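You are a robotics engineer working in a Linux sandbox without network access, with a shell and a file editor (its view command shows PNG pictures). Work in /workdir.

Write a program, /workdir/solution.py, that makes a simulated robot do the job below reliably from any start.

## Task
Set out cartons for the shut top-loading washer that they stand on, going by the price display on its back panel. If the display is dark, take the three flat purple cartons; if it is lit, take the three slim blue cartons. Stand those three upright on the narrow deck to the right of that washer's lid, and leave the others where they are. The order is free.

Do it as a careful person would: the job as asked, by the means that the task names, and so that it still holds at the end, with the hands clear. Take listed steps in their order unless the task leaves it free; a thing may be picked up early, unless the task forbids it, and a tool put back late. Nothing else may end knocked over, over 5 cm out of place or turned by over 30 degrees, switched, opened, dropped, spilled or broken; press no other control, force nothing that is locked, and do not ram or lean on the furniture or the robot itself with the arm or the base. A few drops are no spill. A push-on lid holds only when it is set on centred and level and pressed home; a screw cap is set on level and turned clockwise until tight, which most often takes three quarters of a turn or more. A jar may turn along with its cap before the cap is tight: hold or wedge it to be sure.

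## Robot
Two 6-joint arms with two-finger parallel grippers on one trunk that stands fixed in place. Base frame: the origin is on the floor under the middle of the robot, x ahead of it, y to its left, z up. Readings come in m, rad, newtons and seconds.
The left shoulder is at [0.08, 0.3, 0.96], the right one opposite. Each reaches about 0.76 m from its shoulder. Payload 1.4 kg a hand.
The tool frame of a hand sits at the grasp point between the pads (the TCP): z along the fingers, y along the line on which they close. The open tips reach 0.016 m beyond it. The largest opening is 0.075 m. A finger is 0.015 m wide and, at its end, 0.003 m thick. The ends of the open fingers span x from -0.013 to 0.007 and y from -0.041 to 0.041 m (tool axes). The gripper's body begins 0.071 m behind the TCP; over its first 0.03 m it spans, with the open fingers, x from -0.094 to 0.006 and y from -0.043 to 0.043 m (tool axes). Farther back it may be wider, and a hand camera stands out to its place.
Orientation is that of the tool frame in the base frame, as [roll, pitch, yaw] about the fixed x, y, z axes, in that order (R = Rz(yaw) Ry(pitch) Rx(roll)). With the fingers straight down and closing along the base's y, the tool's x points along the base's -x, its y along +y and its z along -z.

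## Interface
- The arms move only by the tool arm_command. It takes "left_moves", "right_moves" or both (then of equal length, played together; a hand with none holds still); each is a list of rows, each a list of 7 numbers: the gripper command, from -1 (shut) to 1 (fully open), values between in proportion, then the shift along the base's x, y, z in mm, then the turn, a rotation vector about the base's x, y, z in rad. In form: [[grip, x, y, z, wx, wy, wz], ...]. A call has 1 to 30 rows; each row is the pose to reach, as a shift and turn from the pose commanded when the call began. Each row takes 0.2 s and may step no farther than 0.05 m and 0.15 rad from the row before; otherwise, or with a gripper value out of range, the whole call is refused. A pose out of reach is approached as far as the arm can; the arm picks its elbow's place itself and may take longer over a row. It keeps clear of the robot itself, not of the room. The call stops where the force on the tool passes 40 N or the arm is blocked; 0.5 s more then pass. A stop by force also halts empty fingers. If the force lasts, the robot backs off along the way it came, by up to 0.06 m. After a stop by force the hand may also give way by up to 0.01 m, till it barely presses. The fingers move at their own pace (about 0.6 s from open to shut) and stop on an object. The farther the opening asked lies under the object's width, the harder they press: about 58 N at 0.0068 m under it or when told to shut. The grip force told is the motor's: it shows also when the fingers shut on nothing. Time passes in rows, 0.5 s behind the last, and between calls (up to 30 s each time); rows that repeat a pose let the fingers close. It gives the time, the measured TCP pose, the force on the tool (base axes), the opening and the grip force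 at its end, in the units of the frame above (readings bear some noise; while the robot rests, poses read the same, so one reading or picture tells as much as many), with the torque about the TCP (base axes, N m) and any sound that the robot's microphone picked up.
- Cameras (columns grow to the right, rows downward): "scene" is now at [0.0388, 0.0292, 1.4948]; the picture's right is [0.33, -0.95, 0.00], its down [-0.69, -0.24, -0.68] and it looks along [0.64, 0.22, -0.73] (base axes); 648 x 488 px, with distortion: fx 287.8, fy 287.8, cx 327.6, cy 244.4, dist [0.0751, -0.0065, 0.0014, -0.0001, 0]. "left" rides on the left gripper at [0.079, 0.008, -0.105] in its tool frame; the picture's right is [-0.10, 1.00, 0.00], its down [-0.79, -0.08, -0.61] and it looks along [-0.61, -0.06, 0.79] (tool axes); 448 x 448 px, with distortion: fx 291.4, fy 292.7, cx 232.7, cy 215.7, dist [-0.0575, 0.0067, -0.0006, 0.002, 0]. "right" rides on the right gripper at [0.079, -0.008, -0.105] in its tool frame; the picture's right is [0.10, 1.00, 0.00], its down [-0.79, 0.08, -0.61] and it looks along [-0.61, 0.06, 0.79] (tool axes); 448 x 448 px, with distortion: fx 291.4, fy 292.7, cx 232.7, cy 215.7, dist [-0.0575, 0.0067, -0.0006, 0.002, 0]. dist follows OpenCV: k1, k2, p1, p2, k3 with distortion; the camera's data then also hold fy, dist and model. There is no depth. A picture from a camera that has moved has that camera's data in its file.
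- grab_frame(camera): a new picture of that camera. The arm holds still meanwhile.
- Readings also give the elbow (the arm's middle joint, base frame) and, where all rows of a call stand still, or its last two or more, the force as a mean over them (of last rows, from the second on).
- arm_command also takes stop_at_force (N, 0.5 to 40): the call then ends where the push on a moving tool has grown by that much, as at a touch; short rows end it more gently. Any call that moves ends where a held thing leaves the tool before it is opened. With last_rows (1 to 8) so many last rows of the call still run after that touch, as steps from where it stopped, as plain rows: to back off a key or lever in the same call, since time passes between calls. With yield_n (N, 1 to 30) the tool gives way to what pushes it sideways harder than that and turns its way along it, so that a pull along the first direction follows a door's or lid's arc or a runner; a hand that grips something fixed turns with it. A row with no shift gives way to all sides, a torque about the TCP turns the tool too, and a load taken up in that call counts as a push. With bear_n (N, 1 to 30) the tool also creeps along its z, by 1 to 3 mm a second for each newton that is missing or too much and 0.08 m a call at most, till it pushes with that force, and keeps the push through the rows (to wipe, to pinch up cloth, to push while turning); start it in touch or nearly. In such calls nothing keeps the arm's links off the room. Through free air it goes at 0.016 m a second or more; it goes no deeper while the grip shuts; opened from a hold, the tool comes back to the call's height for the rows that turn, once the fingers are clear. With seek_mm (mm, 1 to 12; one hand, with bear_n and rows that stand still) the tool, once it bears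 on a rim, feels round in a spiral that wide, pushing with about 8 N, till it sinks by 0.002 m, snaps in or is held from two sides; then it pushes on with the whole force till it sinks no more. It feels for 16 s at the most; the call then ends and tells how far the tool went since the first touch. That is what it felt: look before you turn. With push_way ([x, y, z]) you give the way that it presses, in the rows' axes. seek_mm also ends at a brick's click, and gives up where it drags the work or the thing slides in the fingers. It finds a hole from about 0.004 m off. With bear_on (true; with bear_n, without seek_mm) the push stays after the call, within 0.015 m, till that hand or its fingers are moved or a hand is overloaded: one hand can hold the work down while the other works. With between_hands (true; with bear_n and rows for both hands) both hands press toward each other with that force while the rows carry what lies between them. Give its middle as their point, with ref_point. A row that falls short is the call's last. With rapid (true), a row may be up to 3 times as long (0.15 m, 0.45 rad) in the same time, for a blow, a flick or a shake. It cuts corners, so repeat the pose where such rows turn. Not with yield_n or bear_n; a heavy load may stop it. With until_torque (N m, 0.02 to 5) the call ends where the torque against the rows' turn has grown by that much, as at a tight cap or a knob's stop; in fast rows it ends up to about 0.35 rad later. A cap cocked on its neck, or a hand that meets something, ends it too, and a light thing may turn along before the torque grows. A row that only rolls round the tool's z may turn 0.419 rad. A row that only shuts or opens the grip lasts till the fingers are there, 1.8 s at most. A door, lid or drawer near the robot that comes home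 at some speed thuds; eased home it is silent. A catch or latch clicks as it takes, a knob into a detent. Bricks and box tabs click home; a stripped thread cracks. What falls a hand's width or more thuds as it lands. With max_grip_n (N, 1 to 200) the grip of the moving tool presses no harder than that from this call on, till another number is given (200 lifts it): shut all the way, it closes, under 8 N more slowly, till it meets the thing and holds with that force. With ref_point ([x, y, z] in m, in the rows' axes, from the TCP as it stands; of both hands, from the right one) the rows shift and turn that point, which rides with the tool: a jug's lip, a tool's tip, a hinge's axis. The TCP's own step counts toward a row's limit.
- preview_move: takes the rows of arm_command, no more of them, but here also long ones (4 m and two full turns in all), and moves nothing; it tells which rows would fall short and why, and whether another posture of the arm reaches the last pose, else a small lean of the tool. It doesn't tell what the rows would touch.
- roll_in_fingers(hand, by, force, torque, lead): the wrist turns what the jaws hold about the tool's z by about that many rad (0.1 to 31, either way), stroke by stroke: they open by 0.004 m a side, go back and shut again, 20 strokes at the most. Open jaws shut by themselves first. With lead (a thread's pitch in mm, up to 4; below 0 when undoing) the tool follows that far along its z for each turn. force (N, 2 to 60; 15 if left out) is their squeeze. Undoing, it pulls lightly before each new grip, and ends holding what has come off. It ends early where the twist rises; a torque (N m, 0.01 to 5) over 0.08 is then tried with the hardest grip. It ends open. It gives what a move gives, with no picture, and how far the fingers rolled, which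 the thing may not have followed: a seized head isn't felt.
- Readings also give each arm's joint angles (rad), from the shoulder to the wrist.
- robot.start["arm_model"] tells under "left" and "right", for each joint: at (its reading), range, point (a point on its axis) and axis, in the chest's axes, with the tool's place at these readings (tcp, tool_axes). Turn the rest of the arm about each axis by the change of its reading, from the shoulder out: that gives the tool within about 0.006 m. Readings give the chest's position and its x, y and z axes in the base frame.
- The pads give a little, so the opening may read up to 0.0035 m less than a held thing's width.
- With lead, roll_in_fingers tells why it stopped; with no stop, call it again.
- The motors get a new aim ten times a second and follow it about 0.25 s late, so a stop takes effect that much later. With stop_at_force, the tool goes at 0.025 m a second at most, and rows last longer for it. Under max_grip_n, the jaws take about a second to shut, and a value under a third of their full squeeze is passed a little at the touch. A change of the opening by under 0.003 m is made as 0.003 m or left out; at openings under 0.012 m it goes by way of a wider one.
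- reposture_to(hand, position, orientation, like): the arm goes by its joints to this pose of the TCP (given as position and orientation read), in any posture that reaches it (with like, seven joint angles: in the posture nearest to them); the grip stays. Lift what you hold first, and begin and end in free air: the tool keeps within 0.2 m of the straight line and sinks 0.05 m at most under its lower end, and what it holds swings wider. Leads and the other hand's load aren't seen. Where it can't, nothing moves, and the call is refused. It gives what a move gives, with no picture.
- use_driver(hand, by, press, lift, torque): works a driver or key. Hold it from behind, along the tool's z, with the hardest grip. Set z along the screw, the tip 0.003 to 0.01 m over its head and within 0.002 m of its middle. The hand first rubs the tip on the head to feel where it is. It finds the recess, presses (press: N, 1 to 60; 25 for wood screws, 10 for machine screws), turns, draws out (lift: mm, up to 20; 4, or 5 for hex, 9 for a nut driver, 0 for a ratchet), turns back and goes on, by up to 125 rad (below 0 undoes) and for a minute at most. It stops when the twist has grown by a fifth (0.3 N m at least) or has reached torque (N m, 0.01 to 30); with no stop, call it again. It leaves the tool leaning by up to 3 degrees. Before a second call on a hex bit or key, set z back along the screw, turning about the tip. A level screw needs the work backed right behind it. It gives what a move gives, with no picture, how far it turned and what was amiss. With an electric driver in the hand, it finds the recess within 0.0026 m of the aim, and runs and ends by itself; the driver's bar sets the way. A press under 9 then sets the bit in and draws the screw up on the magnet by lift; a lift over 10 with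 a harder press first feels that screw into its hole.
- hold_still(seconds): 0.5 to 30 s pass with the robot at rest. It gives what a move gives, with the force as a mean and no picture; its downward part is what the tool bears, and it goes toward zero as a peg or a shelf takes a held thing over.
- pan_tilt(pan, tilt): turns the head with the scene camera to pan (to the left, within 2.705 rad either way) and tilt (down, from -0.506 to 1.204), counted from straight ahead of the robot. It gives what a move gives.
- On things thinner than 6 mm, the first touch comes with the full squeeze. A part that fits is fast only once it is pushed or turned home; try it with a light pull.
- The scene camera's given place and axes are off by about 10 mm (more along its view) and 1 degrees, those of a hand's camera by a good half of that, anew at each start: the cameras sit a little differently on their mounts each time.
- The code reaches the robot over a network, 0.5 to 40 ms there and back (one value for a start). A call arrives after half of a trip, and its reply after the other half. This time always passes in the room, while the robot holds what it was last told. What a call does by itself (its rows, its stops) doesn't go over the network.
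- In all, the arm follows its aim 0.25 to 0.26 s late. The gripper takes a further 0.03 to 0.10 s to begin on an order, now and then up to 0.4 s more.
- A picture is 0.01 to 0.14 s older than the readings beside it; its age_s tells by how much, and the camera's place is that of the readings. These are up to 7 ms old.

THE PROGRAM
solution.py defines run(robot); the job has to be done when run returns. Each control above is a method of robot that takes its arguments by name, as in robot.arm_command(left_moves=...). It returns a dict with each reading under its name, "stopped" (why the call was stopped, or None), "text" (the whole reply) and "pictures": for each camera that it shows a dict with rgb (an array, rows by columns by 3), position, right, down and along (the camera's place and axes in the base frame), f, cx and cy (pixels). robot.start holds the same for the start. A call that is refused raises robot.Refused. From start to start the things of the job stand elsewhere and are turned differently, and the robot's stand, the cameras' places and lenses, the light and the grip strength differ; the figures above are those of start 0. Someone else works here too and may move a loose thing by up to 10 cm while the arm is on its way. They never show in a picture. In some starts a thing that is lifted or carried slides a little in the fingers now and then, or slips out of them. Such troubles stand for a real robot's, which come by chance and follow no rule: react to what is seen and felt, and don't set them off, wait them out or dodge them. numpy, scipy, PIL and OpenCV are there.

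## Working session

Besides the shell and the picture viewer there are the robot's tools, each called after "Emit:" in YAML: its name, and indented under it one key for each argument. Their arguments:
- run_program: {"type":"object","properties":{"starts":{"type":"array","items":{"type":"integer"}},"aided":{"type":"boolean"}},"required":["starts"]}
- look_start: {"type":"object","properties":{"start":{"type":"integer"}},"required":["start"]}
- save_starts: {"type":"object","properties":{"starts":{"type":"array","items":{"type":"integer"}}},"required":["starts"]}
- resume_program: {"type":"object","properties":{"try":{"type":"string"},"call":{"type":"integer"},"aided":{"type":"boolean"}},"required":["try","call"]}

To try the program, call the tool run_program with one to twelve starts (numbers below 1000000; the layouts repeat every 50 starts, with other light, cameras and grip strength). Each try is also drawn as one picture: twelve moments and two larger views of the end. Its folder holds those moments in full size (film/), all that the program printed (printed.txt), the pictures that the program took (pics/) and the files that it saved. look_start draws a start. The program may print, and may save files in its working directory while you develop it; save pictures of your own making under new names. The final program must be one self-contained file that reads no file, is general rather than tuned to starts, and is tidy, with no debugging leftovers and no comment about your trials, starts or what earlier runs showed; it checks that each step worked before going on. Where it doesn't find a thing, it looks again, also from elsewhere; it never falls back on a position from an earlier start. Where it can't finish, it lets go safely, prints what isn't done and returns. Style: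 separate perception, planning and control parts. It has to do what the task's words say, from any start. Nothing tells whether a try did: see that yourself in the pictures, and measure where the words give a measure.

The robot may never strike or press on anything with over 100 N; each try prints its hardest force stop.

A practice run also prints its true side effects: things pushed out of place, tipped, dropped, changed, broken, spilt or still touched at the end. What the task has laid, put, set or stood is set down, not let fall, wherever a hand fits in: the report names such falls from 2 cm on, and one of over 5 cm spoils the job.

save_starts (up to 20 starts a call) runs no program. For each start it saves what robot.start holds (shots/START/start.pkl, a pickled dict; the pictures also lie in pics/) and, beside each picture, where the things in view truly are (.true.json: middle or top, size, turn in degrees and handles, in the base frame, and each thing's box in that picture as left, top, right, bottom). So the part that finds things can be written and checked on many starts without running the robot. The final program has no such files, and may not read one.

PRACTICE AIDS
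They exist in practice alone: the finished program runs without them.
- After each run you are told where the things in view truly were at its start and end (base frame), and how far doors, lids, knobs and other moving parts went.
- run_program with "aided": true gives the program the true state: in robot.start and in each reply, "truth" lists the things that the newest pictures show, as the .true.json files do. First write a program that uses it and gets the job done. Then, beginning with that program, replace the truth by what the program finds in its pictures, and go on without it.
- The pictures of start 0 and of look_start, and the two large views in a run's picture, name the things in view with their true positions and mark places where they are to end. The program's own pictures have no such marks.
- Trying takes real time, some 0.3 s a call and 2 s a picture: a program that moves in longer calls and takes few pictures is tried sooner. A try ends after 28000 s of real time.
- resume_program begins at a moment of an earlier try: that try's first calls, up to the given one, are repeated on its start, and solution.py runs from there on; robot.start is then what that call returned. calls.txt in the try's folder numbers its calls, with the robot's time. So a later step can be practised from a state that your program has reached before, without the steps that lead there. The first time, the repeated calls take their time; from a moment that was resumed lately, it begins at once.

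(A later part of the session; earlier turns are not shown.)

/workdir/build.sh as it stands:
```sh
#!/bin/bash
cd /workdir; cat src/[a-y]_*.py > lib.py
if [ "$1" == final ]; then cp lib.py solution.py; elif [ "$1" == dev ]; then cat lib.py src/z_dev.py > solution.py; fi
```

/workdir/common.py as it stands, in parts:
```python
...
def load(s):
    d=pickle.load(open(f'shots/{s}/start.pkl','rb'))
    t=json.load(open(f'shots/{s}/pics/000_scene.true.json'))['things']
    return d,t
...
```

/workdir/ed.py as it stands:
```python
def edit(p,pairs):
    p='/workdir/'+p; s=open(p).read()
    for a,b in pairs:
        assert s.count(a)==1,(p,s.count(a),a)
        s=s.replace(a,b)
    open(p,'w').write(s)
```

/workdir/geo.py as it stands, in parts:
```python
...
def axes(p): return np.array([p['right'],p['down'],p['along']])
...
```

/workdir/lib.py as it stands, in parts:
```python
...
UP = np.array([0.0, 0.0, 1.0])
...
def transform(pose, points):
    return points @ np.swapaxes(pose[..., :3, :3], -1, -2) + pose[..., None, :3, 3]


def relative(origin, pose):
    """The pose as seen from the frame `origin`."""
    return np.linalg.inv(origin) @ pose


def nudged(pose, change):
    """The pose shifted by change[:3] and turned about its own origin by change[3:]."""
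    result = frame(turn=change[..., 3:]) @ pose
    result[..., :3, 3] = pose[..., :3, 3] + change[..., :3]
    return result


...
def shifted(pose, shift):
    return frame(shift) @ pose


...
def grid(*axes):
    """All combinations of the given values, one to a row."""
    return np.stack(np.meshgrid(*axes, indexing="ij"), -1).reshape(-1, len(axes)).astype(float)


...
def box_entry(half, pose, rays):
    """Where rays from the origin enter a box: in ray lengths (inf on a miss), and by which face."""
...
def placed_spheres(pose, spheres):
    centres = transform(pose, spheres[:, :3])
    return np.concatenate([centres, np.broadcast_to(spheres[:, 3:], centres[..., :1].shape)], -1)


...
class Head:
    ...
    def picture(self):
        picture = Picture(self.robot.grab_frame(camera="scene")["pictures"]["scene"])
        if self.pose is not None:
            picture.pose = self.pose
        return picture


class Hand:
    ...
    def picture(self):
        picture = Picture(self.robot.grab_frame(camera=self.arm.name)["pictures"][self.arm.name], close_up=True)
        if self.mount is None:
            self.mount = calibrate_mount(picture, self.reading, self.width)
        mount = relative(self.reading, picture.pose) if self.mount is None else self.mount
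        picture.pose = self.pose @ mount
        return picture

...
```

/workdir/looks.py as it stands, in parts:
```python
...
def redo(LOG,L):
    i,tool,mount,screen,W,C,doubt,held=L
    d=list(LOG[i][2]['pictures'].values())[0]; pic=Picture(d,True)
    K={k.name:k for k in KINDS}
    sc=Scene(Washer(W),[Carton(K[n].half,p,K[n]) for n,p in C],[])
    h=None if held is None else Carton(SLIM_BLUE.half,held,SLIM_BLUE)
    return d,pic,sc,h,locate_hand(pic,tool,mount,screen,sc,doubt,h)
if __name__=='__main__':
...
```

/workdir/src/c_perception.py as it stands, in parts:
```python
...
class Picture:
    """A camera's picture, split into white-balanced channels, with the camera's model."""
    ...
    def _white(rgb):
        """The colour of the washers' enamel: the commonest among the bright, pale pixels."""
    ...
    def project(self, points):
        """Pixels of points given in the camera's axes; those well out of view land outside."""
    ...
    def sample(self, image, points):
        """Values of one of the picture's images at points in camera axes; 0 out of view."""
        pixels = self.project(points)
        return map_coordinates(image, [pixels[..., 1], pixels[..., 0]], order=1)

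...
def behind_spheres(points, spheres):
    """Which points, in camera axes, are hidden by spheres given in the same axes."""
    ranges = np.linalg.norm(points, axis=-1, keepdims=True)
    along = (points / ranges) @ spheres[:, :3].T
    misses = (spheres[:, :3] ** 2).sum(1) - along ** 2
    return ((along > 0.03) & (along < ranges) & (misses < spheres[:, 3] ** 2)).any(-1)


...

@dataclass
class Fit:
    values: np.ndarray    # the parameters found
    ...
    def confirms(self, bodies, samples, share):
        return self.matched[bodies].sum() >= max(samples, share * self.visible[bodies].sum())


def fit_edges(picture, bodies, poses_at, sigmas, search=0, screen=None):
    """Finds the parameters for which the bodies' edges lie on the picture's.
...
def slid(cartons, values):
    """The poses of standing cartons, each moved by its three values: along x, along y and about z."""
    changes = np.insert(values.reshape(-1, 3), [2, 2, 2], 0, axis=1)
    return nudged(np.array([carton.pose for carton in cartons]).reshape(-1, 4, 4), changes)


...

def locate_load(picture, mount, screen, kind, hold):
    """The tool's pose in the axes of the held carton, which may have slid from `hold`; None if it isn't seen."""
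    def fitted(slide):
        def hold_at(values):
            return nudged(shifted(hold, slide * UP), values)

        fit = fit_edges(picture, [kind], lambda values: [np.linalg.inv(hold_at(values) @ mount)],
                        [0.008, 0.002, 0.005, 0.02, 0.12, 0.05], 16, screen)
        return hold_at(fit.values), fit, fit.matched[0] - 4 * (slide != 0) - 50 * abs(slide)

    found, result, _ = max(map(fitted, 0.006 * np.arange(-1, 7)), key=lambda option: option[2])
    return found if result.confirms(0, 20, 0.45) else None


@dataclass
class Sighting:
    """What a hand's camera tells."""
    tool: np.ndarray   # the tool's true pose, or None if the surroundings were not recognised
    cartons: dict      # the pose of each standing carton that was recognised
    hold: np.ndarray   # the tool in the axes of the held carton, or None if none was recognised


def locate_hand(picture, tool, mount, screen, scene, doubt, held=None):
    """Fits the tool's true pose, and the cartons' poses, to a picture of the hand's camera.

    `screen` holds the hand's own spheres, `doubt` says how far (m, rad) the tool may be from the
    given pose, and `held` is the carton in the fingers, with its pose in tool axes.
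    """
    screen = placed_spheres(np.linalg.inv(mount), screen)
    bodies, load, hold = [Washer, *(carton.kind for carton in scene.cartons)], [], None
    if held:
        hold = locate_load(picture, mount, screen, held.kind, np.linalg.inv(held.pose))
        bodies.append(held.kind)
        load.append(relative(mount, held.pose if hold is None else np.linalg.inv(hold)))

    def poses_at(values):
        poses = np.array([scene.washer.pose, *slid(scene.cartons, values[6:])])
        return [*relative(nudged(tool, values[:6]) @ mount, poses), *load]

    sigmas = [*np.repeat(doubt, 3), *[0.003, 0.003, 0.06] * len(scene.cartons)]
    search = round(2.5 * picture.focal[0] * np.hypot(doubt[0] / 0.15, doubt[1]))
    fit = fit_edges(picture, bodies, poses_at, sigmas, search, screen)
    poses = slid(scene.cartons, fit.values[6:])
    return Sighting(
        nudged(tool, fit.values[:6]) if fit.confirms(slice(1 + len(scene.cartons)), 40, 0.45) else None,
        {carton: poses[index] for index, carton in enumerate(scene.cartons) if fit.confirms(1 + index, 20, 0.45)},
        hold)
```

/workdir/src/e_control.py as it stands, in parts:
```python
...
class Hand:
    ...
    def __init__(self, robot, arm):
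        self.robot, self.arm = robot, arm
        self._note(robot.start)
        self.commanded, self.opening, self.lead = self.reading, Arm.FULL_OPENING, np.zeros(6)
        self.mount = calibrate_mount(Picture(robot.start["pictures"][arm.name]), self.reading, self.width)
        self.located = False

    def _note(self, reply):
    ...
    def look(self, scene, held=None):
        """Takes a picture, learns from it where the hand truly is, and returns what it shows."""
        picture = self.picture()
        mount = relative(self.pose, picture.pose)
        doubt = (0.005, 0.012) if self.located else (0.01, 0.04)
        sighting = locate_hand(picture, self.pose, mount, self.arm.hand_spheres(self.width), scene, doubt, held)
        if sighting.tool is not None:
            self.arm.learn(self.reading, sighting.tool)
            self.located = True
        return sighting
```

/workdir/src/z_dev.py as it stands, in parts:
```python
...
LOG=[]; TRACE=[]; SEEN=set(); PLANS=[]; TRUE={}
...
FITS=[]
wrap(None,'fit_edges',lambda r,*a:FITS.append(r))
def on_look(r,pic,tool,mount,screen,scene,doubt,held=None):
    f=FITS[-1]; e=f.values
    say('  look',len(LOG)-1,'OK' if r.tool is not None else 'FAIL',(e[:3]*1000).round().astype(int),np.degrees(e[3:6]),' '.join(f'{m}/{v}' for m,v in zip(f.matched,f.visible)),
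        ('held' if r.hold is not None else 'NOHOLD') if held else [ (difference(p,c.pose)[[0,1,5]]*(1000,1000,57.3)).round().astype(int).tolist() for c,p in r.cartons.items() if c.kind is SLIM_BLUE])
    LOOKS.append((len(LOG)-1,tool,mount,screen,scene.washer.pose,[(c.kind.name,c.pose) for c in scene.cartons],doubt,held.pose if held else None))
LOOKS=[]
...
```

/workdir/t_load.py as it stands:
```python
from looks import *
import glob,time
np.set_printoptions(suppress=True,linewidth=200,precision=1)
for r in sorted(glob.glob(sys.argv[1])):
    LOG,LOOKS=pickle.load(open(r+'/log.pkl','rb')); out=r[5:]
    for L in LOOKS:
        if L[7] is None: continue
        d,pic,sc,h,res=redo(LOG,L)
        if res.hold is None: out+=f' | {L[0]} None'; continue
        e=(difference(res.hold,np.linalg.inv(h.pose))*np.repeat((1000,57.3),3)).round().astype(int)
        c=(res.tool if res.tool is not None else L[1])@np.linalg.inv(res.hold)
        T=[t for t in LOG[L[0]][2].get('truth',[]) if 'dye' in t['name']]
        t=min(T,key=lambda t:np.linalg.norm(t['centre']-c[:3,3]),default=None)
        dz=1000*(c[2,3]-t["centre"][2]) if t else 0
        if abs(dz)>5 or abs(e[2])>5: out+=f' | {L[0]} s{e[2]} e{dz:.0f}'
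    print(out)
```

View /workdir/w/l1.png

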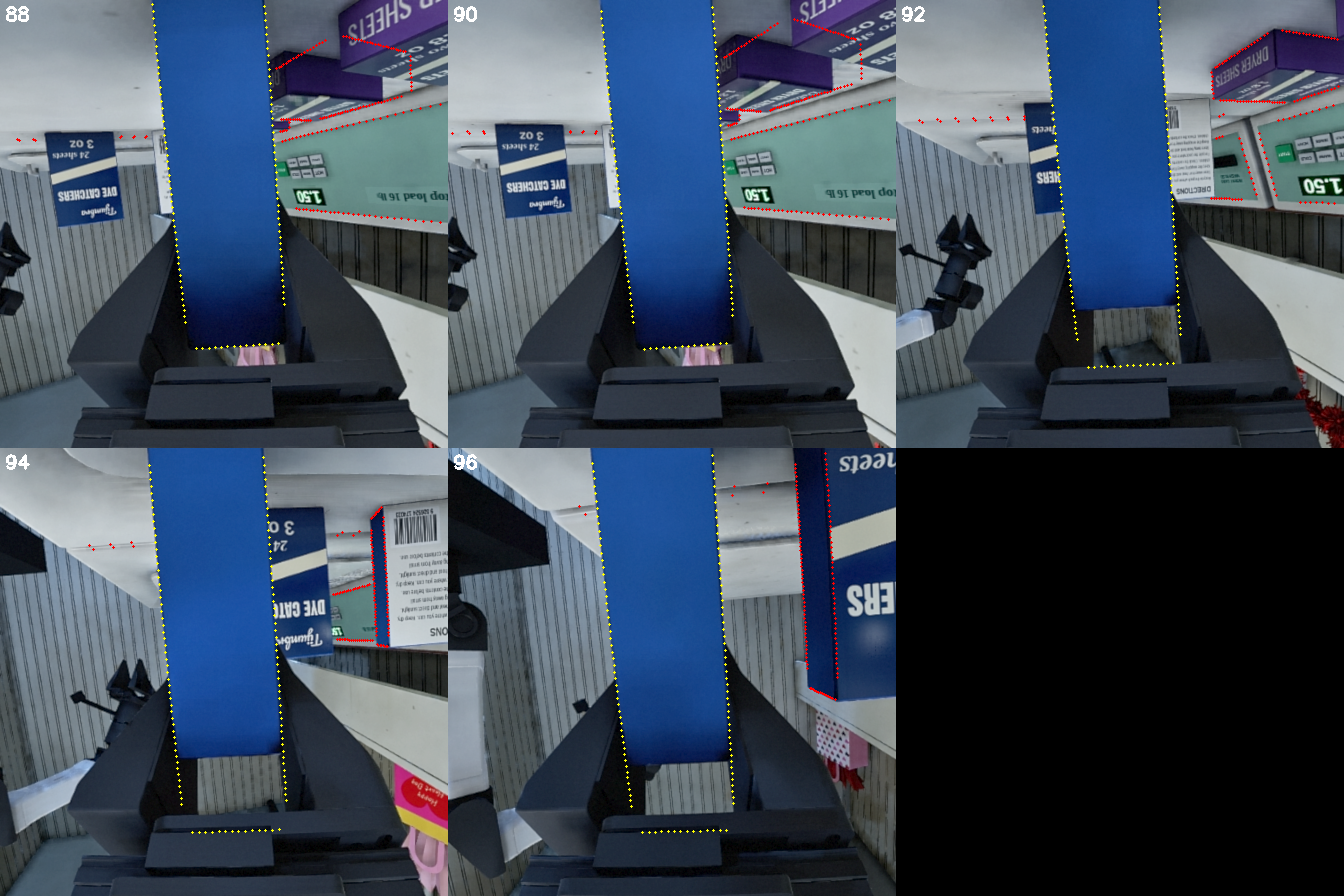

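View /workdir/w/looks.png

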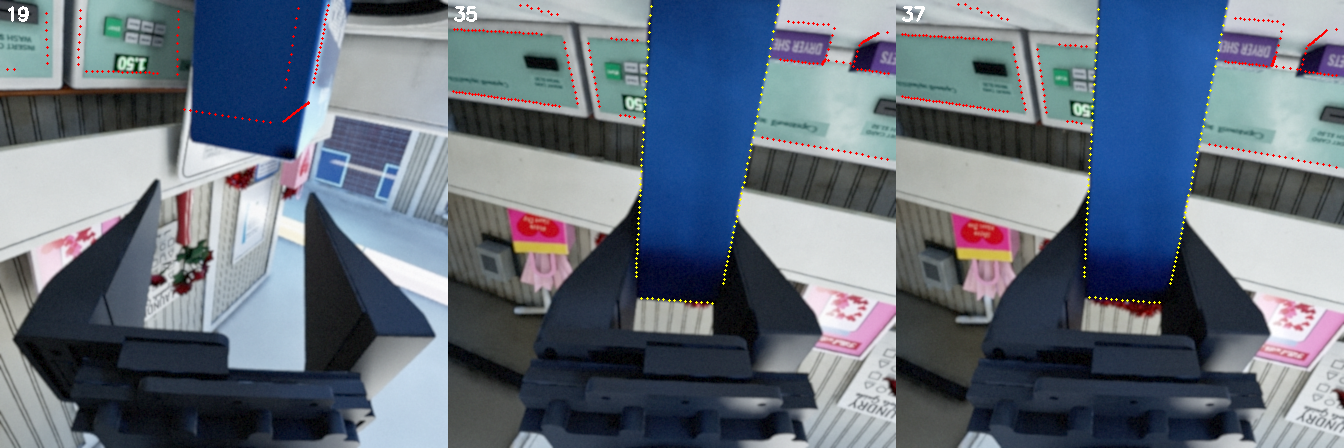

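```bash
cd /workdir && export OMP_NUM_THREADS=1 && python - <<'E'
from ed import edit
import re
s=open('src/c_perception.py').read()
a=s.index('def locate_load'); b=s.index('@dataclass\nclass Sighting')
new='''def locate_load(picture, mount, screen, kind, hold):
    """The tool's pose in the axes of the held carton, which may have slid from `hold`; None if it isn't seen."""
    pixels = grid(*(range(0, size, 4) for size in picture.size)).astype(int)
    rays, seen = picture.rays(pixels), picture.channels[kind.channel][pixels[:, 1], pixels[:, 0]]

    def on_carton(slide):
        """The channel's values where the carton's coloured faces would show after this slide."""
        depth, face = box_entry(kind.half, np.linalg.inv(shifted(hold, slide * UP) @ mount), rays)
        covered = np.flatnonzero(np.isfinite(depth) & (np.array(kind.shades)[face] > 0.5))
        return seen[covered[~behind_spheres(rays[covered] * depth[covered, None], screen)]]

    if not len(on_carton(0)):
        return None
    level = max(np.median(on_carton(0)), 0.5)
    slide = max(np.arange(-0.01, 0.04, 0.002),
                key=lambda slide: np.clip(6 * (on_carton(slide) / level - 0.8), -1, 1).sum() - 1000 * abs(slide))
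    hold = shifted(hold, slide * UP)
    fit = fit_edges(picture, [kind], lambda values: [np.linalg.inv(nudged(hold, values) @ mount)],
                    [0.008, 0.002, 0.004, 0.02, 0.12, 0.05], 16, screen)
    return nudged(hold, fit.values) if fit.confirms(0, 20, 0.45) else None


'''
open('src/c_perception.py','w').write(s[:a]+new+s[b:])
E
./build.sh; (python t_load.py 'runs/01[12]*' > w/a.txt &  python t_load.py 'runs/013*' > w/b.txt; wait); cat w/a.txt w/b.txt
```

```text
011_start1 | 51 s9 e-9 | 53 s12 e-7
011_start2 | 25 s8 e-8
011_start3 | 28 s9 e-9
011_start4 | 55 s15 e0 | 78 s24 e-26 | 80 s23 e-23
011_start5 | 75 s10 e-11
011_start6 | 64 s6 e0 | 87 s7 e-3 | 89 s16 e-16 | 111 s22 e1 | 113 s23 e2
012_start36 | 27 s12 e-11 | 32 s19 e-15 | 34 s12 e-8 | 36 s17 e-11 | 91 s17 e-14
012_start40 | 25 s19 e0 | 58 s24 e-22 | 61 s-4 e-24 | 64 s-10 e-40 | 100 s21 e-22 | 103 s19 e-21 | 105 s24 e-26 | 108 s21 e-26 | 110 s24 e-26 | 113 s22 e-25 | 115 s21 e-26 | 140 s28 e-24 | 142 s22 e-19 | 144 s16 e1 | 147 s13 e2 | 170 s15 e-14 | 173 s14 e-13
012_start6 | 26 s16 e-15 | 29 s16 e-14 | 31 s20 e-16 | 33 s14 e-10 | 35 s20 e-14 | 58 s13 e-8 | 65 s10 e-10 | 67 s8 e-9 | 97 s14 e2 | 100 s16 e2
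013_start10 | 25 s14 e-17 | 28 s16 e-17 | 30 s19 e-22 | 33 s13 e-19 | 59 s1 e-9 | 62 s0 e-10 | 64 s10 e-9 | 67 s17 e-19 | 93 s13 e-14 | 95 s11 e-10 | 97 s18 e2 | 106 s5 e5
013_start11 | 26 s14 e-13 | 30 s14 e-14 | 75 s24 e-19 | 77 s25 e-21 | 79 s22 e-19 | 109 s19 e-18
013_start12 | 30 s9 e-0 | 32 s18 e-1 | 34 s17 e0 | 36 s17 e-0 | 66 s20 e-3 | 102 s18 e-17
013_start13 | 35 s18 e-22
013_start14 | 26 s23 e-25 | 29 s24 e-21 | 31 s23 e-22 | 33 s21 e-21 | 35 s26 e-25 | 62 None | 96 s15 e-15 | 103 s14 e-13 | 124 s4 e-9 | 126 s18 e-18 | 128 s13 e-13
013_start7 | 30 s12 e-11 | 32 s9 e-10 | 92 s16 e1 | 94 s21 e2 | 96 s26 e1
013_start8 | 35 s1 e7 | 37 s0 e12 | 71 s22 e-19 | 74 s18 e-17 | 107 s10 e-13
013_start9 | 30 s17 e-14 | 36 s10 e-9 | 68 s10 e-11 | 92 s12 e-12 | 94 s14 e-13 | 96 s10 e-8 | 106 s6 e-4 | 108 s-7 e1
```

```bash
cd /workdir && export OMP_NUM_THREADS=1 && cat > t_prof.py <<'E'
from looks import *
np.set_printoptions(suppress=True,linewidth=220,precision=2)
ims=[]
for a in sys.argv[1:]:
    r,i=a.split(':'); LOG,LOOKS=pickle.load(open(f'runs/{r}/log.pkl','rb'))
    L=[L for L in LOOKS if L[0]==int(i)][0]; d=list(LOG[L[0]][2]['pictures'].values())[0]; pic=Picture(d,True); mount=L[2]; held=L[7]
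    z=np.arange(-0.06,0.012,0.006)
    pts=transform(relative(mount,held),np.array([[-0.045,0,0.065+h] for h in z]))
    px=np.rint(pic.project(pts)).astype(int).clip(0,447)
    rgb=cv2.GaussianBlur(d['rgb'].astype(np.float32),(0,0),2); w=Picture._white(cv2.GaussianBlur(np.asarray(d["rgb"], np.float32), (0, 0), 0.7))
    print(a,'white',w); print('  ch',pic.sample(pic.channels[0],pts)); print('  ',' '.join('%d,%d,%d'%tuple(rgb[p[1],p[0]]) for p in px))
    im=(255*(d['rgb'][...,::-1]/255.)**.5).astype(np.uint8).copy()
    for p in px: cv2.circle(im,tuple(map(int,p)),1,(0,255,255),-1)
    ims.append(im[100:430,130:330])
cv2.imwrite('w/looks.png',np.hstack(ims))
E
python t_prof.py 011_start4:78 012_start40:58 012_start40:105 013_start14:26 013_start10:30 013_start11:77 013_start7:94
```

```text
011_start4:78 white [183.68 186.69 190.  ]
  ch [1.94 1.89 1.85 1.79 1.68 1.63 1.57 1.39 1.39 1.38 0.62 0.55]
   2,17,56 2,14,50 2,10,42 1,6,32 2,5,27 1,3,20 0,1,9 0,1,3 0,1,3 0,0,3 71,87,108 102,127,161
012_start40:58 white [163.67 173.76 180.68]
  ch [1.87 1.85 1.89 1.89 1.8  1.77 1.43 1.39 1.39 1.34 0.4  1.28]
   2,13,48 2,12,46 1,10,42 1,8,36 1,7,33 1,5,26 0,2,7 0,1,2 0,0,2 0,1,2 78,98,114 3,4,4
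012_start40:105 white [164.14 175.27 181.34]
  ch [1.92 1.87 1.87 1.84 1.8  1.69 1.55 1.42 1.35 1.37 1.2  1.3 ]
   2,20,63 3,18,58 2,12,48 1,9,39 1,6,32 1,4,23 0,2,12 0,1,4 1,0,2 0,0,2 4,5,7 2,3,3
013_start14:26 white [175.22 174.21 167.44]
  ch [2.   1.95 1.9  1.91 1.79 1.66 1.51 1.38 1.32 1.36 1.3  0.9 ]
   4,26,71 3,22,62 3,17,53 2,12,44 2,8,33 2,3,20 1,2,9 0,0,2 1,0,2 0,1,2 1,1,2 20,19,20
013_start10:30 white [151.73 159.66 160.35]
  ch [1.93 1.87 1.83 1.91 1.91 1.93 1.74 1.53 1.37 1.28 0.81 0.31]
   6,36,99 6,34,95 5,29,81 3,23,69 3,17,58 2,11,46 2,6,29 0,1,7 1,2,5 1,2,3 34,26,25 73,51,48
013_start11:77 white [126.56 136.27 136.22]
  ch [ 1.96  1.89  1.99  2.02  1.92  1.81  1.54  1.38  1.34  1.3   0.44 -0.15]
   3,27,78 4,26,77 2,22,67 2,14,53 1,8,41 1,4,26 1,3,12 1,2,3 1,1,3 1,1,2 47,15,23 162,140,53
013_start7:94 white [141.17 150.51 149.39]
  ch [1.74 1.74 1.78 1.8  1.78 1.81 1.94 0.37 0.39 0.37 1.11 1.45]
   10,52,139 10,50,136 9,48,131 8,43,123 8,42,119 7,37,110 4,26,87 60,66,65 59,66,66 55,62,62 19,27,37 6,10,19
```

View /workdir/w/looks.png

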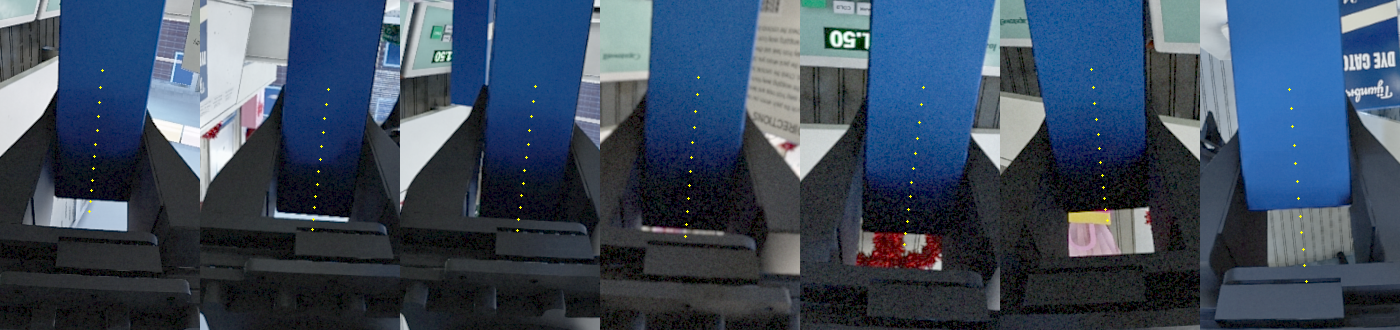

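```bash
cd /workdir && export OMP_NUM_THREADS=1 && python - <<'E'
from ed import edit
edit('src/c_perception.py',[('''    if not len(on_carton(0)):
        return None
    level = max(np.median(on_carton(0)), 0.5)
    slide = max(np.arange(-0.01, 0.04, 0.002),
                key=lambda slide: np.clip(6 * (on_carton(slide) / level - 0.8), -1, 1).sum() - 1000 * abs(slide))
''','''    def support(slide):
        """The carton's colour speaks for a slide, plain background against it, and deep shade hardly at all."""
        shares = on_carton(slide) / level
        return np.interp(shares, (0.45, 0.62, 0.7, 0.9), (-1, 0, 0.2, 1)).sum() - 1000 * abs(slide)

    if not len(on_carton(0)):
        return None
    level = max(np.median(on_carton(0)), 0.5)
    slide = max(np.arange(-0.01, 0.04, 0.002), key=support)
''')])
E
./build.sh; (python t_load.py 'runs/01[12]*' > w/a.txt &  python t_load.py 'runs/013*' > w/b.txt; wait); cat w/a.txt w/b.txt
```

```text
011_start1 | 51 s9 e-9 | 53 s12 e-7
011_start2
011_start3
011_start4 | 55 s15 e0 | 78 s-6 e5 | 80 s-6 e6
011_start5
011_start6 | 64 s6 e0 | 87 s-5 e7 | 111 s22 e1 | 113 s23 e2
012_start36
012_start40 | 25 s19 e0 | 61 s-10 e-18 | 64 s-10 e-40 | 115 s0 e-5 | 144 s16 e1 | 147 s13 e2
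012_start6 | 35 s0 e6 | 97 s14 e2 | 100 s16 e2
013_start10 | 30 s2 e-6 | 59 s1 e-9 | 62 s0 e-10 | 97 s18 e2 | 106 s5 e5
013_start11
013_start12 | 30 s9 e-0 | 32 s18 e-1 | 34 s17 e0 | 36 s17 e-0 | 66 s20 e-3
013_start13
013_start14 | 62 None | 124 s-6 e1
013_start7 | 92 s16 e1 | 94 s21 e2 | 96 s26 e1
013_start8 | 35 s1 e7 | 37 s0 e12
013_start9 | 106 s6 e-4 | 108 s-7 e1
```

```bash
cd /workdir && export OMP_NUM_THREADS=1 && python looks.py 011_start1 51 53 && cp w/looks.png w/l1.png && python looks.py 013_start10 59 62 && cp w/looks.png w/l2.png && python looks.py 013_start14 62 && cp w/looks.png w/l3.png && python looks.py 013_start8 33 30 28 26 27 29 31 32 && python -c "
import cv2,numpy as np
a=[cv2.imread('w/'+n+'.png') for n in('l1','l3','l2','looks')]
cv2.imwrite('w/looks.png',np.vstack([np.hstack(a[:2]),np.hstack(a[2:])[:,:1344]]))"; sed -n 25,50p runs/013_start10/trace.txt | cut -c1-200;  sed -n 10,30p runs/013_start8/trace.txt | cut -c1-200
```

```text
   truth 43 ('dye', 656, -18, 974, 180, 1)
  fingers 44 0.06 -> 0.0601 [641, -20, 1002]0
   truth 47 ('dye', 655, -18, 973, 180, 0)
survey 47 ['[659, -19, 973]0', '[487, 220, 984]177', '[444, 343, 984]-123'] 6 margins [41]
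MOVE left [487, 220, 984]177 dip 15 skew 0 open 0.06  cost 2.1 to deck
  look 52 OK [-3 -2 -6] [ 0.2 -0.2  0.4] 75/77 49/58 105/105 66/66 12/32 15/42 15/37 [[-2, -5, -5], [-2, -1, 1], [-1, 2, 3]]
  look 55 OK [ 4 -1  0] [ 0.  -0.9 -0.3] 18/58 30/43 100/108 0/0 16/25 14/41 17/62 [[-3, -1, -6], [1, 0, 2]]
  fingers 58 0 -> 0.0344 [469, 220, 1017]-1
   truth 59 ('dye', 485, 222, 984, 178, 1)
  look 59 OK [  2  -1 -10] [ 0.1 -2.7  0.5] 20/58 12/26 0/0 27/32 24/42 30/69 94/106 held
  est 59 [492, 218, 975]-1 tilt [ 5. -1.] hold [-19.  -0.  33.] w 0.0344
   truth 62 ('dye', 484, 222, 1008, 178, 6)
  look 62 FAIL [-4  1  3] [ 0.  -0.  -0.1] 19/66 17/26 0/0 9/31 10/39 22/68 92/105 held
  est 62 [494, 218, 998]-2 tilt [-1.  0.] hold [-19.   0.  33.] w 0.0344
  plan [518, -30, 973]0 cost 3.2
   truth 64 ('dye', 497, 103, 1011, 179, 5)
  look 64 OK [-3  5 13] [1.6 2.9 0. ] 93/95 61/80 0/0 15/42 7/52 1/1 88/105 held
  est 64 [500, 101, 1011]-1 tilt [-4.  2.] hold [-19.   0.  32.] w 0.0344
  plan [518, -30, 973]0 cost 3.2
   truth 67 ('dye', 515, -27, 996, 179, 2)
  look 67 OK [ 2 -3 -5] [ 0.4 -0.7  0. ] 97/103 0/0 0/0 15/44 0/0 0/0 92/105 held
  est 67 [520, -30, 993]0 tilt [0. 1.] hold [-19.  -0.  32.] w 0.0344
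  plan [518, -30, 973]0 cost 2.2
  lowered 74 [500, -33, 1002]0 F [-0.5, 1.9, 0.6, 2.9, -1.2]
   truth 75 ('dye', 515, -30, 974, 179, 1)
  fingers 76 0.06 -> 0.0605 [500, -33, 1002]0
  INT in approach 19 the carton is not where it was seen
survey 21 ['[688, -10, 984]-12', '[557, 29, 984]-16', '[525, 201, 984]-105'] 6 margins []
MOVE right [557, 29, 984]-16 dip 10 skew 0 open 0.075  cost 0.8 to deck
  look 26 OK [ 7  5 -7] [-0.4 -0.7 -0.3] 86/133 0/0 87/103 33/35 0/0 51/70 28/49 [[2, -2, 0], [-1, -2, 1]]
  look 30 OK [-2  5  0] [-0.3  0.5  0.1] 109/120 0/0 95/102 0/0 5/5 9/41 4/38 [[1, 1, -1]]
  fingers 34 0 -> 0.0343 [539, 36, 1021]-17
  look 35 OK [5 3 8] [ 0.   1.  -0.6] 107/120 0/0 0/0 0/0 35/45 14/35 74/102 held
  est 35 [562, 33, 991]-18 tilt [2. 0.] hold [-17.   0.  39.] w 0.0343
   truth 37 ('dye', 554, 29, 991, -16, 2)
  look 37 OK [5 4 6] [ 0.1  0.7 -0.4] 103/123 0/0 0/0 0/0 36/48 10/35 76/101 held
  est 37 [566, 35, 1003]-17 tilt [-1. -1.] hold [-18.  -0.  38.] w 0.0343
  plan [778, -230, 973]0 cost 16.0
   truth 39 ('dye', 590, -84, 987, -16, 2)
  look 39 OK [ -9  -8 -10] [-0.9 -1.9  0.9] 87/95 122/185 0/0 0/10 0/0 0/0 72/100 held
  est 39 [593, -83, 987]-16 tilt [ 2. -1.] hold [-17.  -0.  39.] w 0.0343
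  plan [758, -230, 973]0 cost 15.8
   truth 42 ('dye', 665, -162, 995, -8, 5)
  look 42 OK [-4 -4 -1] [ 0.3 -0.2  0.3] 87/89 16/21 0/0 33/59 0/0 0/0 86/100 held
  est 42 [665, -164, 993]-8 tilt [-1. -0.] hold [-16.  -0.  40.] w 0.0343
  plan [758, -230, 973]0 cost 14.8
   truth 44 ('dye', 768, -224, 996, 0, 5)
```

View /workdir/w/looks.png

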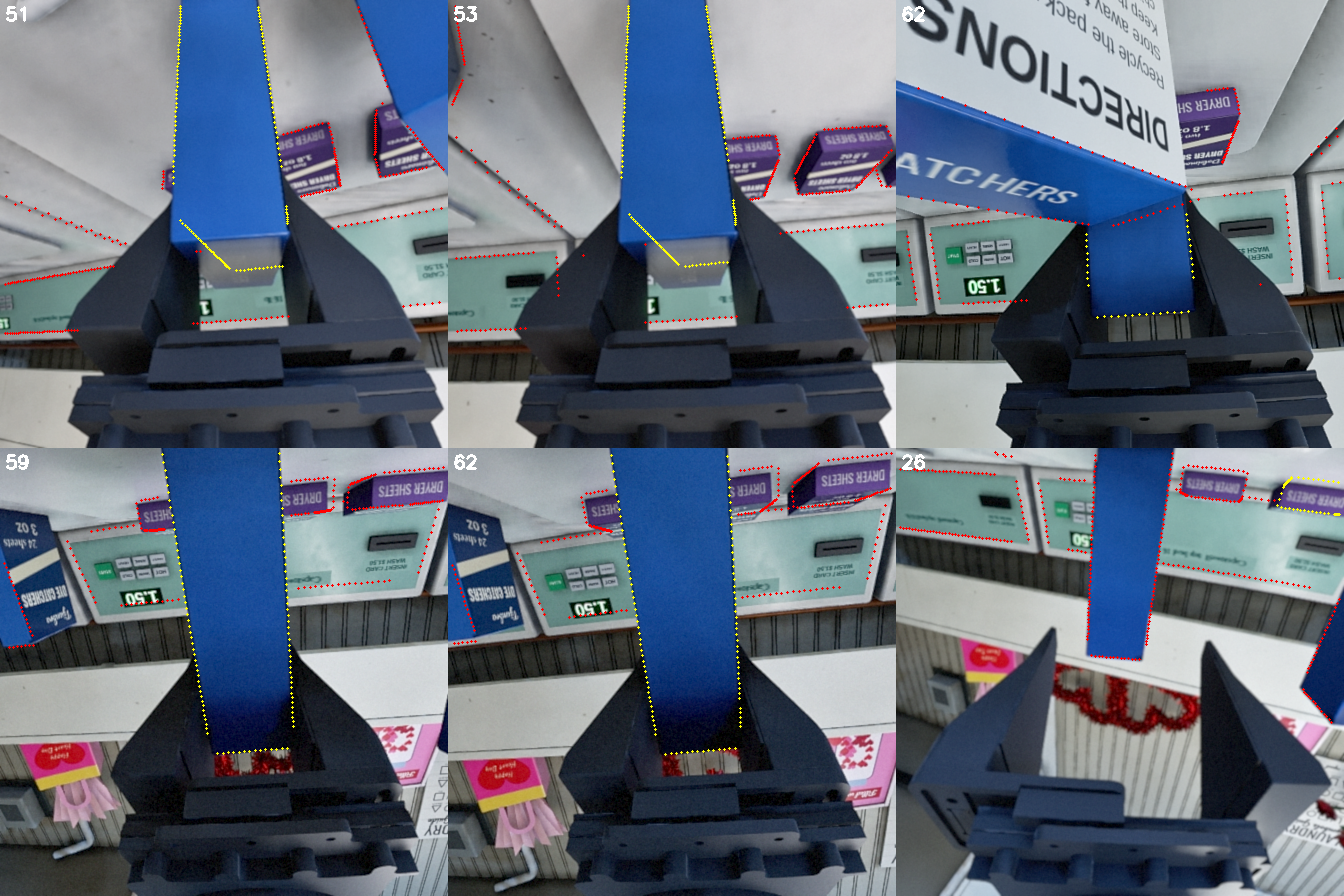

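```bash
cd /workdir && export OMP_NUM_THREADS=1 && cat > t_multi.py <<'E'
from looks import *
import glob
np.set_printoptions(suppress=True,linewidth=200,precision=1)
F=[]; _f=lib.fit_edges
for r in sorted(glob.glob(sys.argv[1])):
    LOG,LOOKS=pickle.load(open(r+'/log.pkl','rb'))
    for L in LOOKS:
        res=[]
        for mode in (0,1,2):
            def f(pic,bodies,poses_at,sigmas,search=0,screen=None):
                if bodies[0] is Washer:
                    if mode==0: search=0
                    if mode==2: search*=2; sigmas=np.array(sigmas); sigmas[:6]*=2
                x=_f(pic,bodies,poses_at,sigmas,search,screen); F.append(x); return x
            lib.fit_edges=f
            if mode!=1 and L[6][0]>0.006: res.append(None); continue
            d,pic,sc,h,s=redo(LOG,L); x=F[-1]; n=1+len(sc.cartons)
            res.append((x.matched[:n].sum(),x.visible[:n].sum(),x.matched[0],x.visible[0],x.values[:6]*np.repeat((1000,57.3),3)))
        if res[0] is None: continue
        if max(res[0][0],res[2][0])>res[1][0]+12 or res[1][0]<.6*res[1][1]:
            print(r[5:],L[0],'H' if h else ' ',' | '.join(f'{a}/{b} w{c}/{d} {e[:3].round().astype(int)}{e[3:]}' for a,b,c,d,e in res),flush=True)
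E
(python t_multi.py 'runs/013_start1*' > w/a.txt &  python t_multi.py 'runs/013_start[789]' > w/b.txt; python t_multi.py 'runs/012*' >> w/b.txt; wait); cat w/a.txt w/b.txt
```

```text
013_start10 55   227/341 w59/59 [ 2 -2  0][ 0.   0.  -0.2] | 195/337 w18/58 [ 4 -1  0][ 0.  -0.9 -0.3] | 197/338 w31/58 [ 4 -3  1][ 0.3 -0.3 -0.2]
013_start10 59 H 116/235 w61/64 [0 1 5][0.3 1.5 0.2] | 113/227 w20/58 [  2  -1 -10][ 0.1 -2.7  0.5] | 115/233 w63/64 [-1  3  7][0.1 1.8 0.1]
013_start10 62 H 78/228 w22/68 [-3 -2  3][0.  0.  0.1] | 77/230 w19/66 [-4  1  3][ 0.  -0.  -0.1] | 168/252 w82/82 [-6  4 10][-0.1  3.6 -0.4]
013_start10 102 H 220/301 w99/102 [0 2 1][0.  0.2 0. ] | 220/301 w99/102 [0 2 1][0.  0.2 0. ] | 248/348 w99/102 [-1  2  2][0.  0.4 0. ]
013_start11 19   244/413 w63/80 [ 3  2 -2][-0.3  0.3 -0.2] | 217/324 w80/84 [ 0 -4 -4][-0.1  0.1  0.2] | 227/321 w80/84 [ 0 -5 -4][-0.1  0.1  0.3]
013_start11 26 H 72/169 w53/58 [1 1 0][-0.2 -0.  -0.1] | 84/170 w54/58 [1 2 0][-0.2 -0.  -0.2] | 83/169 w55/58 [1 2 0][-0.3 -0.  -0.2]
013_start11 30 H 88/167 w55/58 [-1  1 -2][ 0.1 -0.  -0.1] | 85/169 w55/59 [-1  1 -2][ 0.1 -0.  -0.1] | 86/167 w55/58 [-1  1 -2][ 0.1 -0.  -0.1]
013_start12 63 H 156/186 w99/101 [ 2  2 -2][-0.   0.  -0.2] | 156/186 w99/101 [ 2  2 -2][-0.   0.  -0.2] | 174/225 w104/106 [ 2  1 -1][-0.   0.1 -0.1]
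013_start13 31 H 189/225 w85/100 [-1  1  0][ 0.   0.1 -0. ] | 165/196 w83/100 [0 1 0][-0.   0.2 -0.1] | 189/226 w85/100 [-1  1  0][ 0.   0.1 -0.1]
013_start13 93 H 119/222 w79/96 [0 0 0][-0.   0.  -0.2] | 120/222 w79/96 [0 0 0][-0.   0.1 -0.2] | 120/224 w79/98 [0 0 0][-0.   0.1 -0.4]
013_start14 124 H 101/203 w64/77 [ 1  2 -1][-0.1 -0.  -0.1] | 101/203 w64/77 [ 1  2 -1][-0.1 -0.  -0.1] | 102/205 w63/77 [ 1  3 -1][-0.2 -0.1 -0.3]
013_start14 126 H 104/203 w64/77 [ 0  1 -1][ 0.   0.  -0.2] | 104/203 w64/77 [ 0  1 -1][ 0.   0.  -0.2] | 104/203 w64/77 [ 0  2 -1][ 0.   0.  -0.3]
013_start7 82   161/379 w10/84 [1 3 4][ 0.5  2.  -0.4] | 206/354 w68/82 [-1  6  9][-1.7  1.   0.3] | 186/353 w67/80 [0 6 9][-1.7  1.   0.2]
013_start7 85   192/364 w45/62 [ 0 -1  0][-0.1  0.1  0.1] | 194/362 w45/61 [ 0 -1  0][-0.1  0.1  0.1] | 192/360 w44/60 [ 0 -1  0][-0.1  0.1  0. ]
013_start7 88 H 76/168 w57/66 [ 1 -2 -3][ 0.2 -0.7 -0.2] | 71/163 w56/66 [1 0 0][ 0.2 -0.3 -0.2] | 73/164 w57/66 [ 2 -3 -3][ 0.3 -0.8 -0.2]
013_start7 90 H 63/166 w56/66 [0 1 2][0.2 0.1 0. ] | 69/170 w56/67 [ 0 -1  4][ 0.2  0.5 -0.1] | 71/170 w56/68 [-1  2  8][0.2 1.2 0.1]
013_start7 92 H 109/156 w53/70 [0 1 0][ 0.4 -0.3  0.1] | 109/156 w53/70 [0 1 0][ 0.5 -0.3  0.1] | 149/224 w53/68 [-1 -1  0][ 0.4 -0.2  0.3]
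013_start8 19   12/113 w1/32 [6 7 3][ 0.2 -0.4  0.1] | 47/131 w31/39 [ 5 -1 -4][-0.4  0.7 -0.4] | 59/136 w31/39 [ 7  1 -8][-0.4  0.2 -0.5]
013_start8 76 H 102/176 w70/94 [-3  4  1][-0.4 -0.5  0.3] | 101/176 w70/94 [-3  4  1][-0.4 -0.5  0.3] | 100/176 w69/94 [-3  5  1][-0.5 -0.5  0.2]
013_start8 110 H 99/174 w61/65 [ 0 -1  0][ 0.1  0.2 -0.1] | 99/173 w61/65 [ 0 -1  0][ 0.1  0.2 -0.1] | 99/174 w61/65 [0 0 0][ 0.1  0.2 -0.1]
013_start9 27 H 132/228 w90/90 [ 1 -1  0][-0.  -0.1  0.1] | 129/227 w88/88 [ 0 -1  0][-0.  -0.   0.1] | 130/226 w89/89 [ 1 -2  0][-0.1 -0.1  0.1]
013_start9 92 H 80/167 w59/65 [-1  0  0][0.  0.2 0.3] | 87/154 w59/65 [-1  1  0][-0.   0.1  0.2] | 90/165 w58/64 [ 0  4 -1][-0.1  0.  -0.2]
013_start9 94 H 80/159 w60/64 [-1  0  0][-0.  -0.   0.2] | 86/156 w60/64 [0 3 0][-0.2 -0.1 -0.1] | 86/152 w60/64 [ 0  5 -1][-0.2 -0.2 -0.3]
013_start9 96 H 104/201 w66/83 [-1  0  0][ 0.2  0.1 -0.2] | 106/209 w64/83 [-1  1  0][ 0.2  0.  -0.1] | 107/209 w65/83 [-1  2  0][ 0.2  0.  -0.3]
013_start9 100 H 203/270 w78/80 [0 2 0][ 0.1  0.1 -0.3] | 189/273 w78/80 [0 4 0][ 0.1  0.1 -0.4] | 207/272 w77/79 [0 5 0][ 0.1  0.1 -0.5]
012_start36 91 H 30/98 w23/29 [2 0 1][0.3 0.3 0.2] | 39/98 w26/29 [ 2 -1  3][-0.1  0.8  0.7] | 39/100 w22/28 [-8  3 -5][ 0.1 -0.2  0.6]
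012_start40 93   367/529 w54/73 [-2 -3  3][ 0.2 -0.3 -0.1] | 350/418 w54/73 [-3 -2  3][ 0.2 -0.3 -0.2] | 350/418 w54/73 [-3 -2  3][ 0.2 -0.3 -0.2]
012_start40 108 H 157/286 w109/121 [ 3  5 -1][ 0.1 -0.5  0.3] | 158/286 w109/121 [ 3  4 -1][ 0.1 -0.5  0.4] | 158/287 w110/121 [ 4  5 -1][ 0.2 -0.6  0.3]
012_start40 135   183/361 w28/34 [ 0 -3 -2][-0.1  0.1  0.2] | 190/360 w26/33 [-2 -3 -2][0.1 0.2 0.1] | 192/361 w29/35 [ 1 -4 -2][-0.   0.1  0.3]
012_start40 140 H 38/142 w36/43 [-1  1 -1][-0.2 -0.3  0.2] | 49/142 w37/45 [3 3 2][-0.7 -0.   0.3] | 53/141 w39/45 [3 5 4][-1.2  0.2  0.2]
012_start40 142 H 67/141 w46/53 [4 2 2][-0.2 -0.1  0.5] | 74/139 w44/51 [4 3 2][-0.3 -0.2  0.3] | 71/137 w43/51 [4 3 2][-0.5 -0.1  0.3]
012_start6 31 H 105/183 w38/40 [ 2 -1  3][ 0.4 -0.1  0.3] | 116/206 w37/39 [2 0 3][ 0.5 -0.1  0.2] | 106/185 w38/42 [ 4 -3  3][ 0.4 -0.1  0.6]
012_start6 51   307/468 w61/89 [ 2  0 -1][0.2 0.5 0.7] | 257/460 w47/67 [ 1  3 -7][-0.4  0.1  0.6] | 262/460 w47/67 [ 1  3 -7][-0.4  0.1  0.7]
012_start6 58 H 96/165 w44/62 [-3 -1  3][ 0.4  0.3 -0.3] | 96/165 w44/62 [-3 -1  3][ 0.4  0.2 -0.3] | 93/167 w29/65 [-13   4   4][ 1.4 -0.6  0.2]
```

```bash
cd /workdir && export OMP_NUM_THREADS=1 && python - <<'E'
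from ed import edit
s=open('src/c_perception.py').read()
a=s.index('def locate_hand')
new='''def locate_hand(picture, tool, mount, screen, scene, held=None):
    """Fits the tool's true pose, and the cartons' poses, to a picture of the hand's camera.

    `screen` holds the hand's own spheres, and `held` is the carton in the fingers, with its pose in
    tool axes. The tool is taken to be far from the given pose only if that fits clearly better.
    """
    screen = placed_spheres(np.linalg.inv(mount), screen)
    bodies, load, hold = [Washer, *(carton.kind for carton in scene.cartons)], [], None
    standing = slice(len(bodies))
    if held:
        hold = locate_load(picture, mount, screen, held.kind, np.linalg.inv(held.pose))
        bodies.append(held.kind)
        load.append(relative(mount, held.pose if hold is None else np.linalg.inv(hold)))

    def poses_at(values):
        poses = np.array([scene.washer.pose, *slid(scene.cartons, values[6:])])
        return [*relative(nudged(tool, values[:6]) @ mount, poses), *load]

    options = []
    for shift, turn, search, handicap in ((0.005, 0.012, 0, 0), (0.005, 0.012, 26, 3), (0.01, 0.04, 56, 15)):
        sigmas = [shift] * 3 + [turn] * 3 + [0.003, 0.003, 0.06] * len(scene.cartons)
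        fit = fit_edges(picture, bodies, poses_at, sigmas, search, screen)
        merits = (fit.matched - 0.4 * fit.visible)[standing]
        options.append((merits.sum() + merits[0] - handicap, fit))
    fit = max(options, key=lambda option: option[0])[1]
    poses = slid(scene.cartons, fit.values[6:])
    return Sighting(
        nudged(tool, fit.values[:6]) if fit.confirms(standing, 40, 0.45) else None,
        {carton: poses[index] for index, carton in enumerate(scene.cartons) if fit.confirms(1 + index, 20, 0.45)},
        hold)

'''
open('src/c_perception.py','w').write(s[:a]+new)
edit('src/e_control.py',[("        self.located = False\n",""),("        doubt = (0.005, 0.012) if self.located else (0.01, 0.04)\n",""),("scene, doubt, held)","scene, held)"),("            self.located = True\n","")])
edit('looks.py',[("sc,doubt,h)","sc,h)")])
edit('src/z_dev.py',[("scene,doubt,held=None):\n    f=FITS[-1]; e=f.values","scene,held=None):\n    doubt=None; f=min(FITS[-3:],key=lambda f:0 if r.tool is None else abs(nudged(tool,f.values[:6])-r.tool).sum()); e=f.values"),
 ("'OK' if r.tool is not None else 'FAIL',","'OK' if r.tool is not None else 'FAIL',[g is f for g in FITS[-3:]].index(True),")])
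E
./build.sh; cat > t_first.py <<'E'
from looks import *
import glob
np.set_printoptions(suppress=True,linewidth=200,precision=1)
F=[]; _f=lib.fit_edges
def f(*a,**k):
    x=_f(*a,**k); F.append(x); return x
lib.fit_edges=f
for r in sorted(glob.glob(sys.argv[1])):
    LOG,LOOKS=pickle.load(open(r+'/log.pkl','rb')); cnt=[0,0,0]
    for n,L in enumerate(LOOKS):
        d,pic,sc,h,s=redo(LOG,L)
        if s.tool is None: print(r[5:],L[0],'FAIL',[(x.matched.tolist(),x.visible.tolist()) for x in F[-1:]]); continue
        k=np.argmin([abs(nudged(L[1],x.values[:6])-s.tool).sum() for x in F[-3:]]); cnt[k]+=1
        if k==2 or n<2:
            x=F[-3+k]; e=x.values[:6]*np.repeat((1000,57.3),3); e2=F[-1].values[:6]*np.repeat((1000,57.3),3)
            print(r[5:],L[0],k,' '.join(f'{x.matched[:1+len(sc.cartons)].sum()}/{x.visible[:1+len(sc.cartons)].sum()}' for x in F[-3:]),e[:3].round(),e[3:], (e2[:3].round(),e2[3:]) if k<2 else '')
    print(r[5:],cnt,flush=True)
E
(python t_first.py 'runs/013_start1*' > w/a.txt &  python t_first.py 'runs/013_start[789]' > w/b.txt; python t_first.py 'runs/012*' >> w/b.txt; wait); cat w/a.txt w/b.txt | sed 's/array//g'
```

```text
013_start10 7 1 221/768 576/750 571/748 [ 4.  7. -1.] [ 2.1  1.7 -2.3] (([ 5.,  8., -1.]), ([ 2. ,  1.7, -2.4]))
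013_start10 10 1 147/525 385/509 385/513 [ 6. -4. -4.] [-3.6 -0.5  1.2] (([ 7., -4., -4.]), ([-3.6, -0.5,  1.3]))
013_start10 62 2 78/228 77/230 169/253 [-6.  4. 10.] [-0.1  3.6 -0.4] 
013_start10 [15, 9, 1]
013_start11 9 1 224/700 502/684 502/683 [-12.   5.   1.] [ 0.9  0.8 -0.7] (([-13.,   6.,   1.]), ([ 0.9,  0.8, -0.8]))
013_start11 12 2 102/484 132/487 347/485 [ -4. -14. -10.] [-6.5  0.   3.2] 
013_start11 73 FAIL [([38, 0, 0, 0, 0, 85], [38, 0, 0, 0, 0, 101])]
013_start11 [14, 10, 1]
013_start12 9 2 91/669 196/665 580/684 [ 9.  9. 12.] [-1.8 -3.4  1.6] 
013_start12 12 1 174/445 334/445 318/449 [9. 4. 2.] [-1.1 -0.8 -1. ] (([ 9., -5.,  5.]), ([-1. , -0.5, -0.7]))
013_start12 [20, 9, 1]
013_start13 9 1 224/682 567/663 567/662 [-19.   1.   6.] [ 1.7 -2.2 -2.1] (([-20.,   1.,   6.]), ([ 1.7, -2.3, -2.1]))
013_start13 12 2 189/509 289/510 373/504 [-18. -10.  -2.] [ 0.3  2.4 -2.3] 
013_start13 [15, 8, 1]
013_start14 9 1 131/606 491/585 489/584 [-8.  0.  0.] [ 0.7  0.3 -4.1] (([-8.,  1.,  0.]), ([ 0.7,  0.2, -4.1]))
013_start14 12 1 308/508 399/499 397/499 [-12. -11.   3.] [-3.  -0.3  2. ] (([-12., -13.,   3.]), ([-3. , -0.3,  2.1]))
013_start14 54 2 250/349 280/400 277/354 [-0. -1. -1.] [-0.1 -0.2 -0.3] 
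013_start14 121 2 206/312 206/312 225/312 [ 1. -1. -0.] [ 0.1 -0.2  0.1] 
013_start14 [17, 16, 2]
013_start7 7 2 120/690 164/679 572/661 [-21.  -1.  -6.] [ 0.1  3.4 -0.9] 
013_start7 10 2 94/566 358/561 414/557 [-18. -14.  -1.] [-2.4 -1.   2.9] 
013_start7 82 2 161/379 206/354 266/382 [-2.  8.  9.] [-1.8  1.   0.3] 
013_start7 90 2 63/166 69/170 87/145 [ 3. 15. -9.] [ 0.2 -1.9  0.3] 
013_start7 [15, 4, 4]
013_start8 9 1 507/695 509/695 508/697 [-9. -2.  7.] [ 0.2 -0.9  1.6] (([-10.,  -3.,   7.]), ([ 0.2, -1. ,  1.7]))
013_start8 12 2 64/599 155/592 465/606 [-15.  -2.  17.] [ 1.8 -5.   1.6] 
013_start8 19 FAIL [([31, 0, 0, 29, 0, 0, 0], [39, 0, 0, 97, 0, 0, 0])]
013_start8 26 2 256/381 285/390 313/387 [15. 12. -1.] [-0.7  0.5 -1.2] 
013_start8 [9, 13, 2]
013_start9 9 1 176/602 513/605 515/605 [11.  2.  8.] [-0.7 -2.  -0.7] (([12.,  2.,  8.]), ([-0.7, -2. , -0.8]))
013_start9 12 2 134/537 265/546 377/521 [ 20. -12.  -6.] [-3.3  1.3  3.4] 
013_start9 [15, 10, 1]
012_start36 9 1 236/578 451/525 451/525 [-6. 10.  5.] [-0.7 -1.4  0.8] (([-6., 10.,  5.]), ([-0.7, -1.4,  0.7]))
012_start36 12 1 135/471 342/481 343/481 [-6. -3. -0.] [-0.3  1.4 -2.9] (([-9., -1.,  0.]), ([-0.4,  1.3, -3.2]))
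012_start36 91 FAIL [([25, 0, 0, 0, 20, 0, 85], [27, 0, 0, 15, 53, 0, 104])]
012_start36 [10, 12, 0]
012_start40 7 1 168/655 516/607 517/607 [-16.   7.  -7.] [-0.2  2.7 -0.6] (([-16.,   7.,  -6.]), ([-0.2,  2.8, -0.6]))
012_start40 10 2 49/545 140/550 453/560 [-23.  13.  15.] [ 1.  -6.4  1.4] 
012_start40 140 FAIL [([40, 0, 0, 0, 9, 4, 100], [45, 0, 0, 0, 33, 62, 114])]
012_start40 [24, 11, 1]
012_start6 9 1 305/738 576/738 576/738 [-6.  2.  8.] [-1.1 -1.3  0.4] (([-6.,  2.,  8.]), ([-1.1, -1.3,  0.4]))
012_start6 12 2 59/568 158/570 377/569 [-9. -2. 10.] [-0.1 -4.1  4. ] 
012_start6 [16, 11, 1]
```

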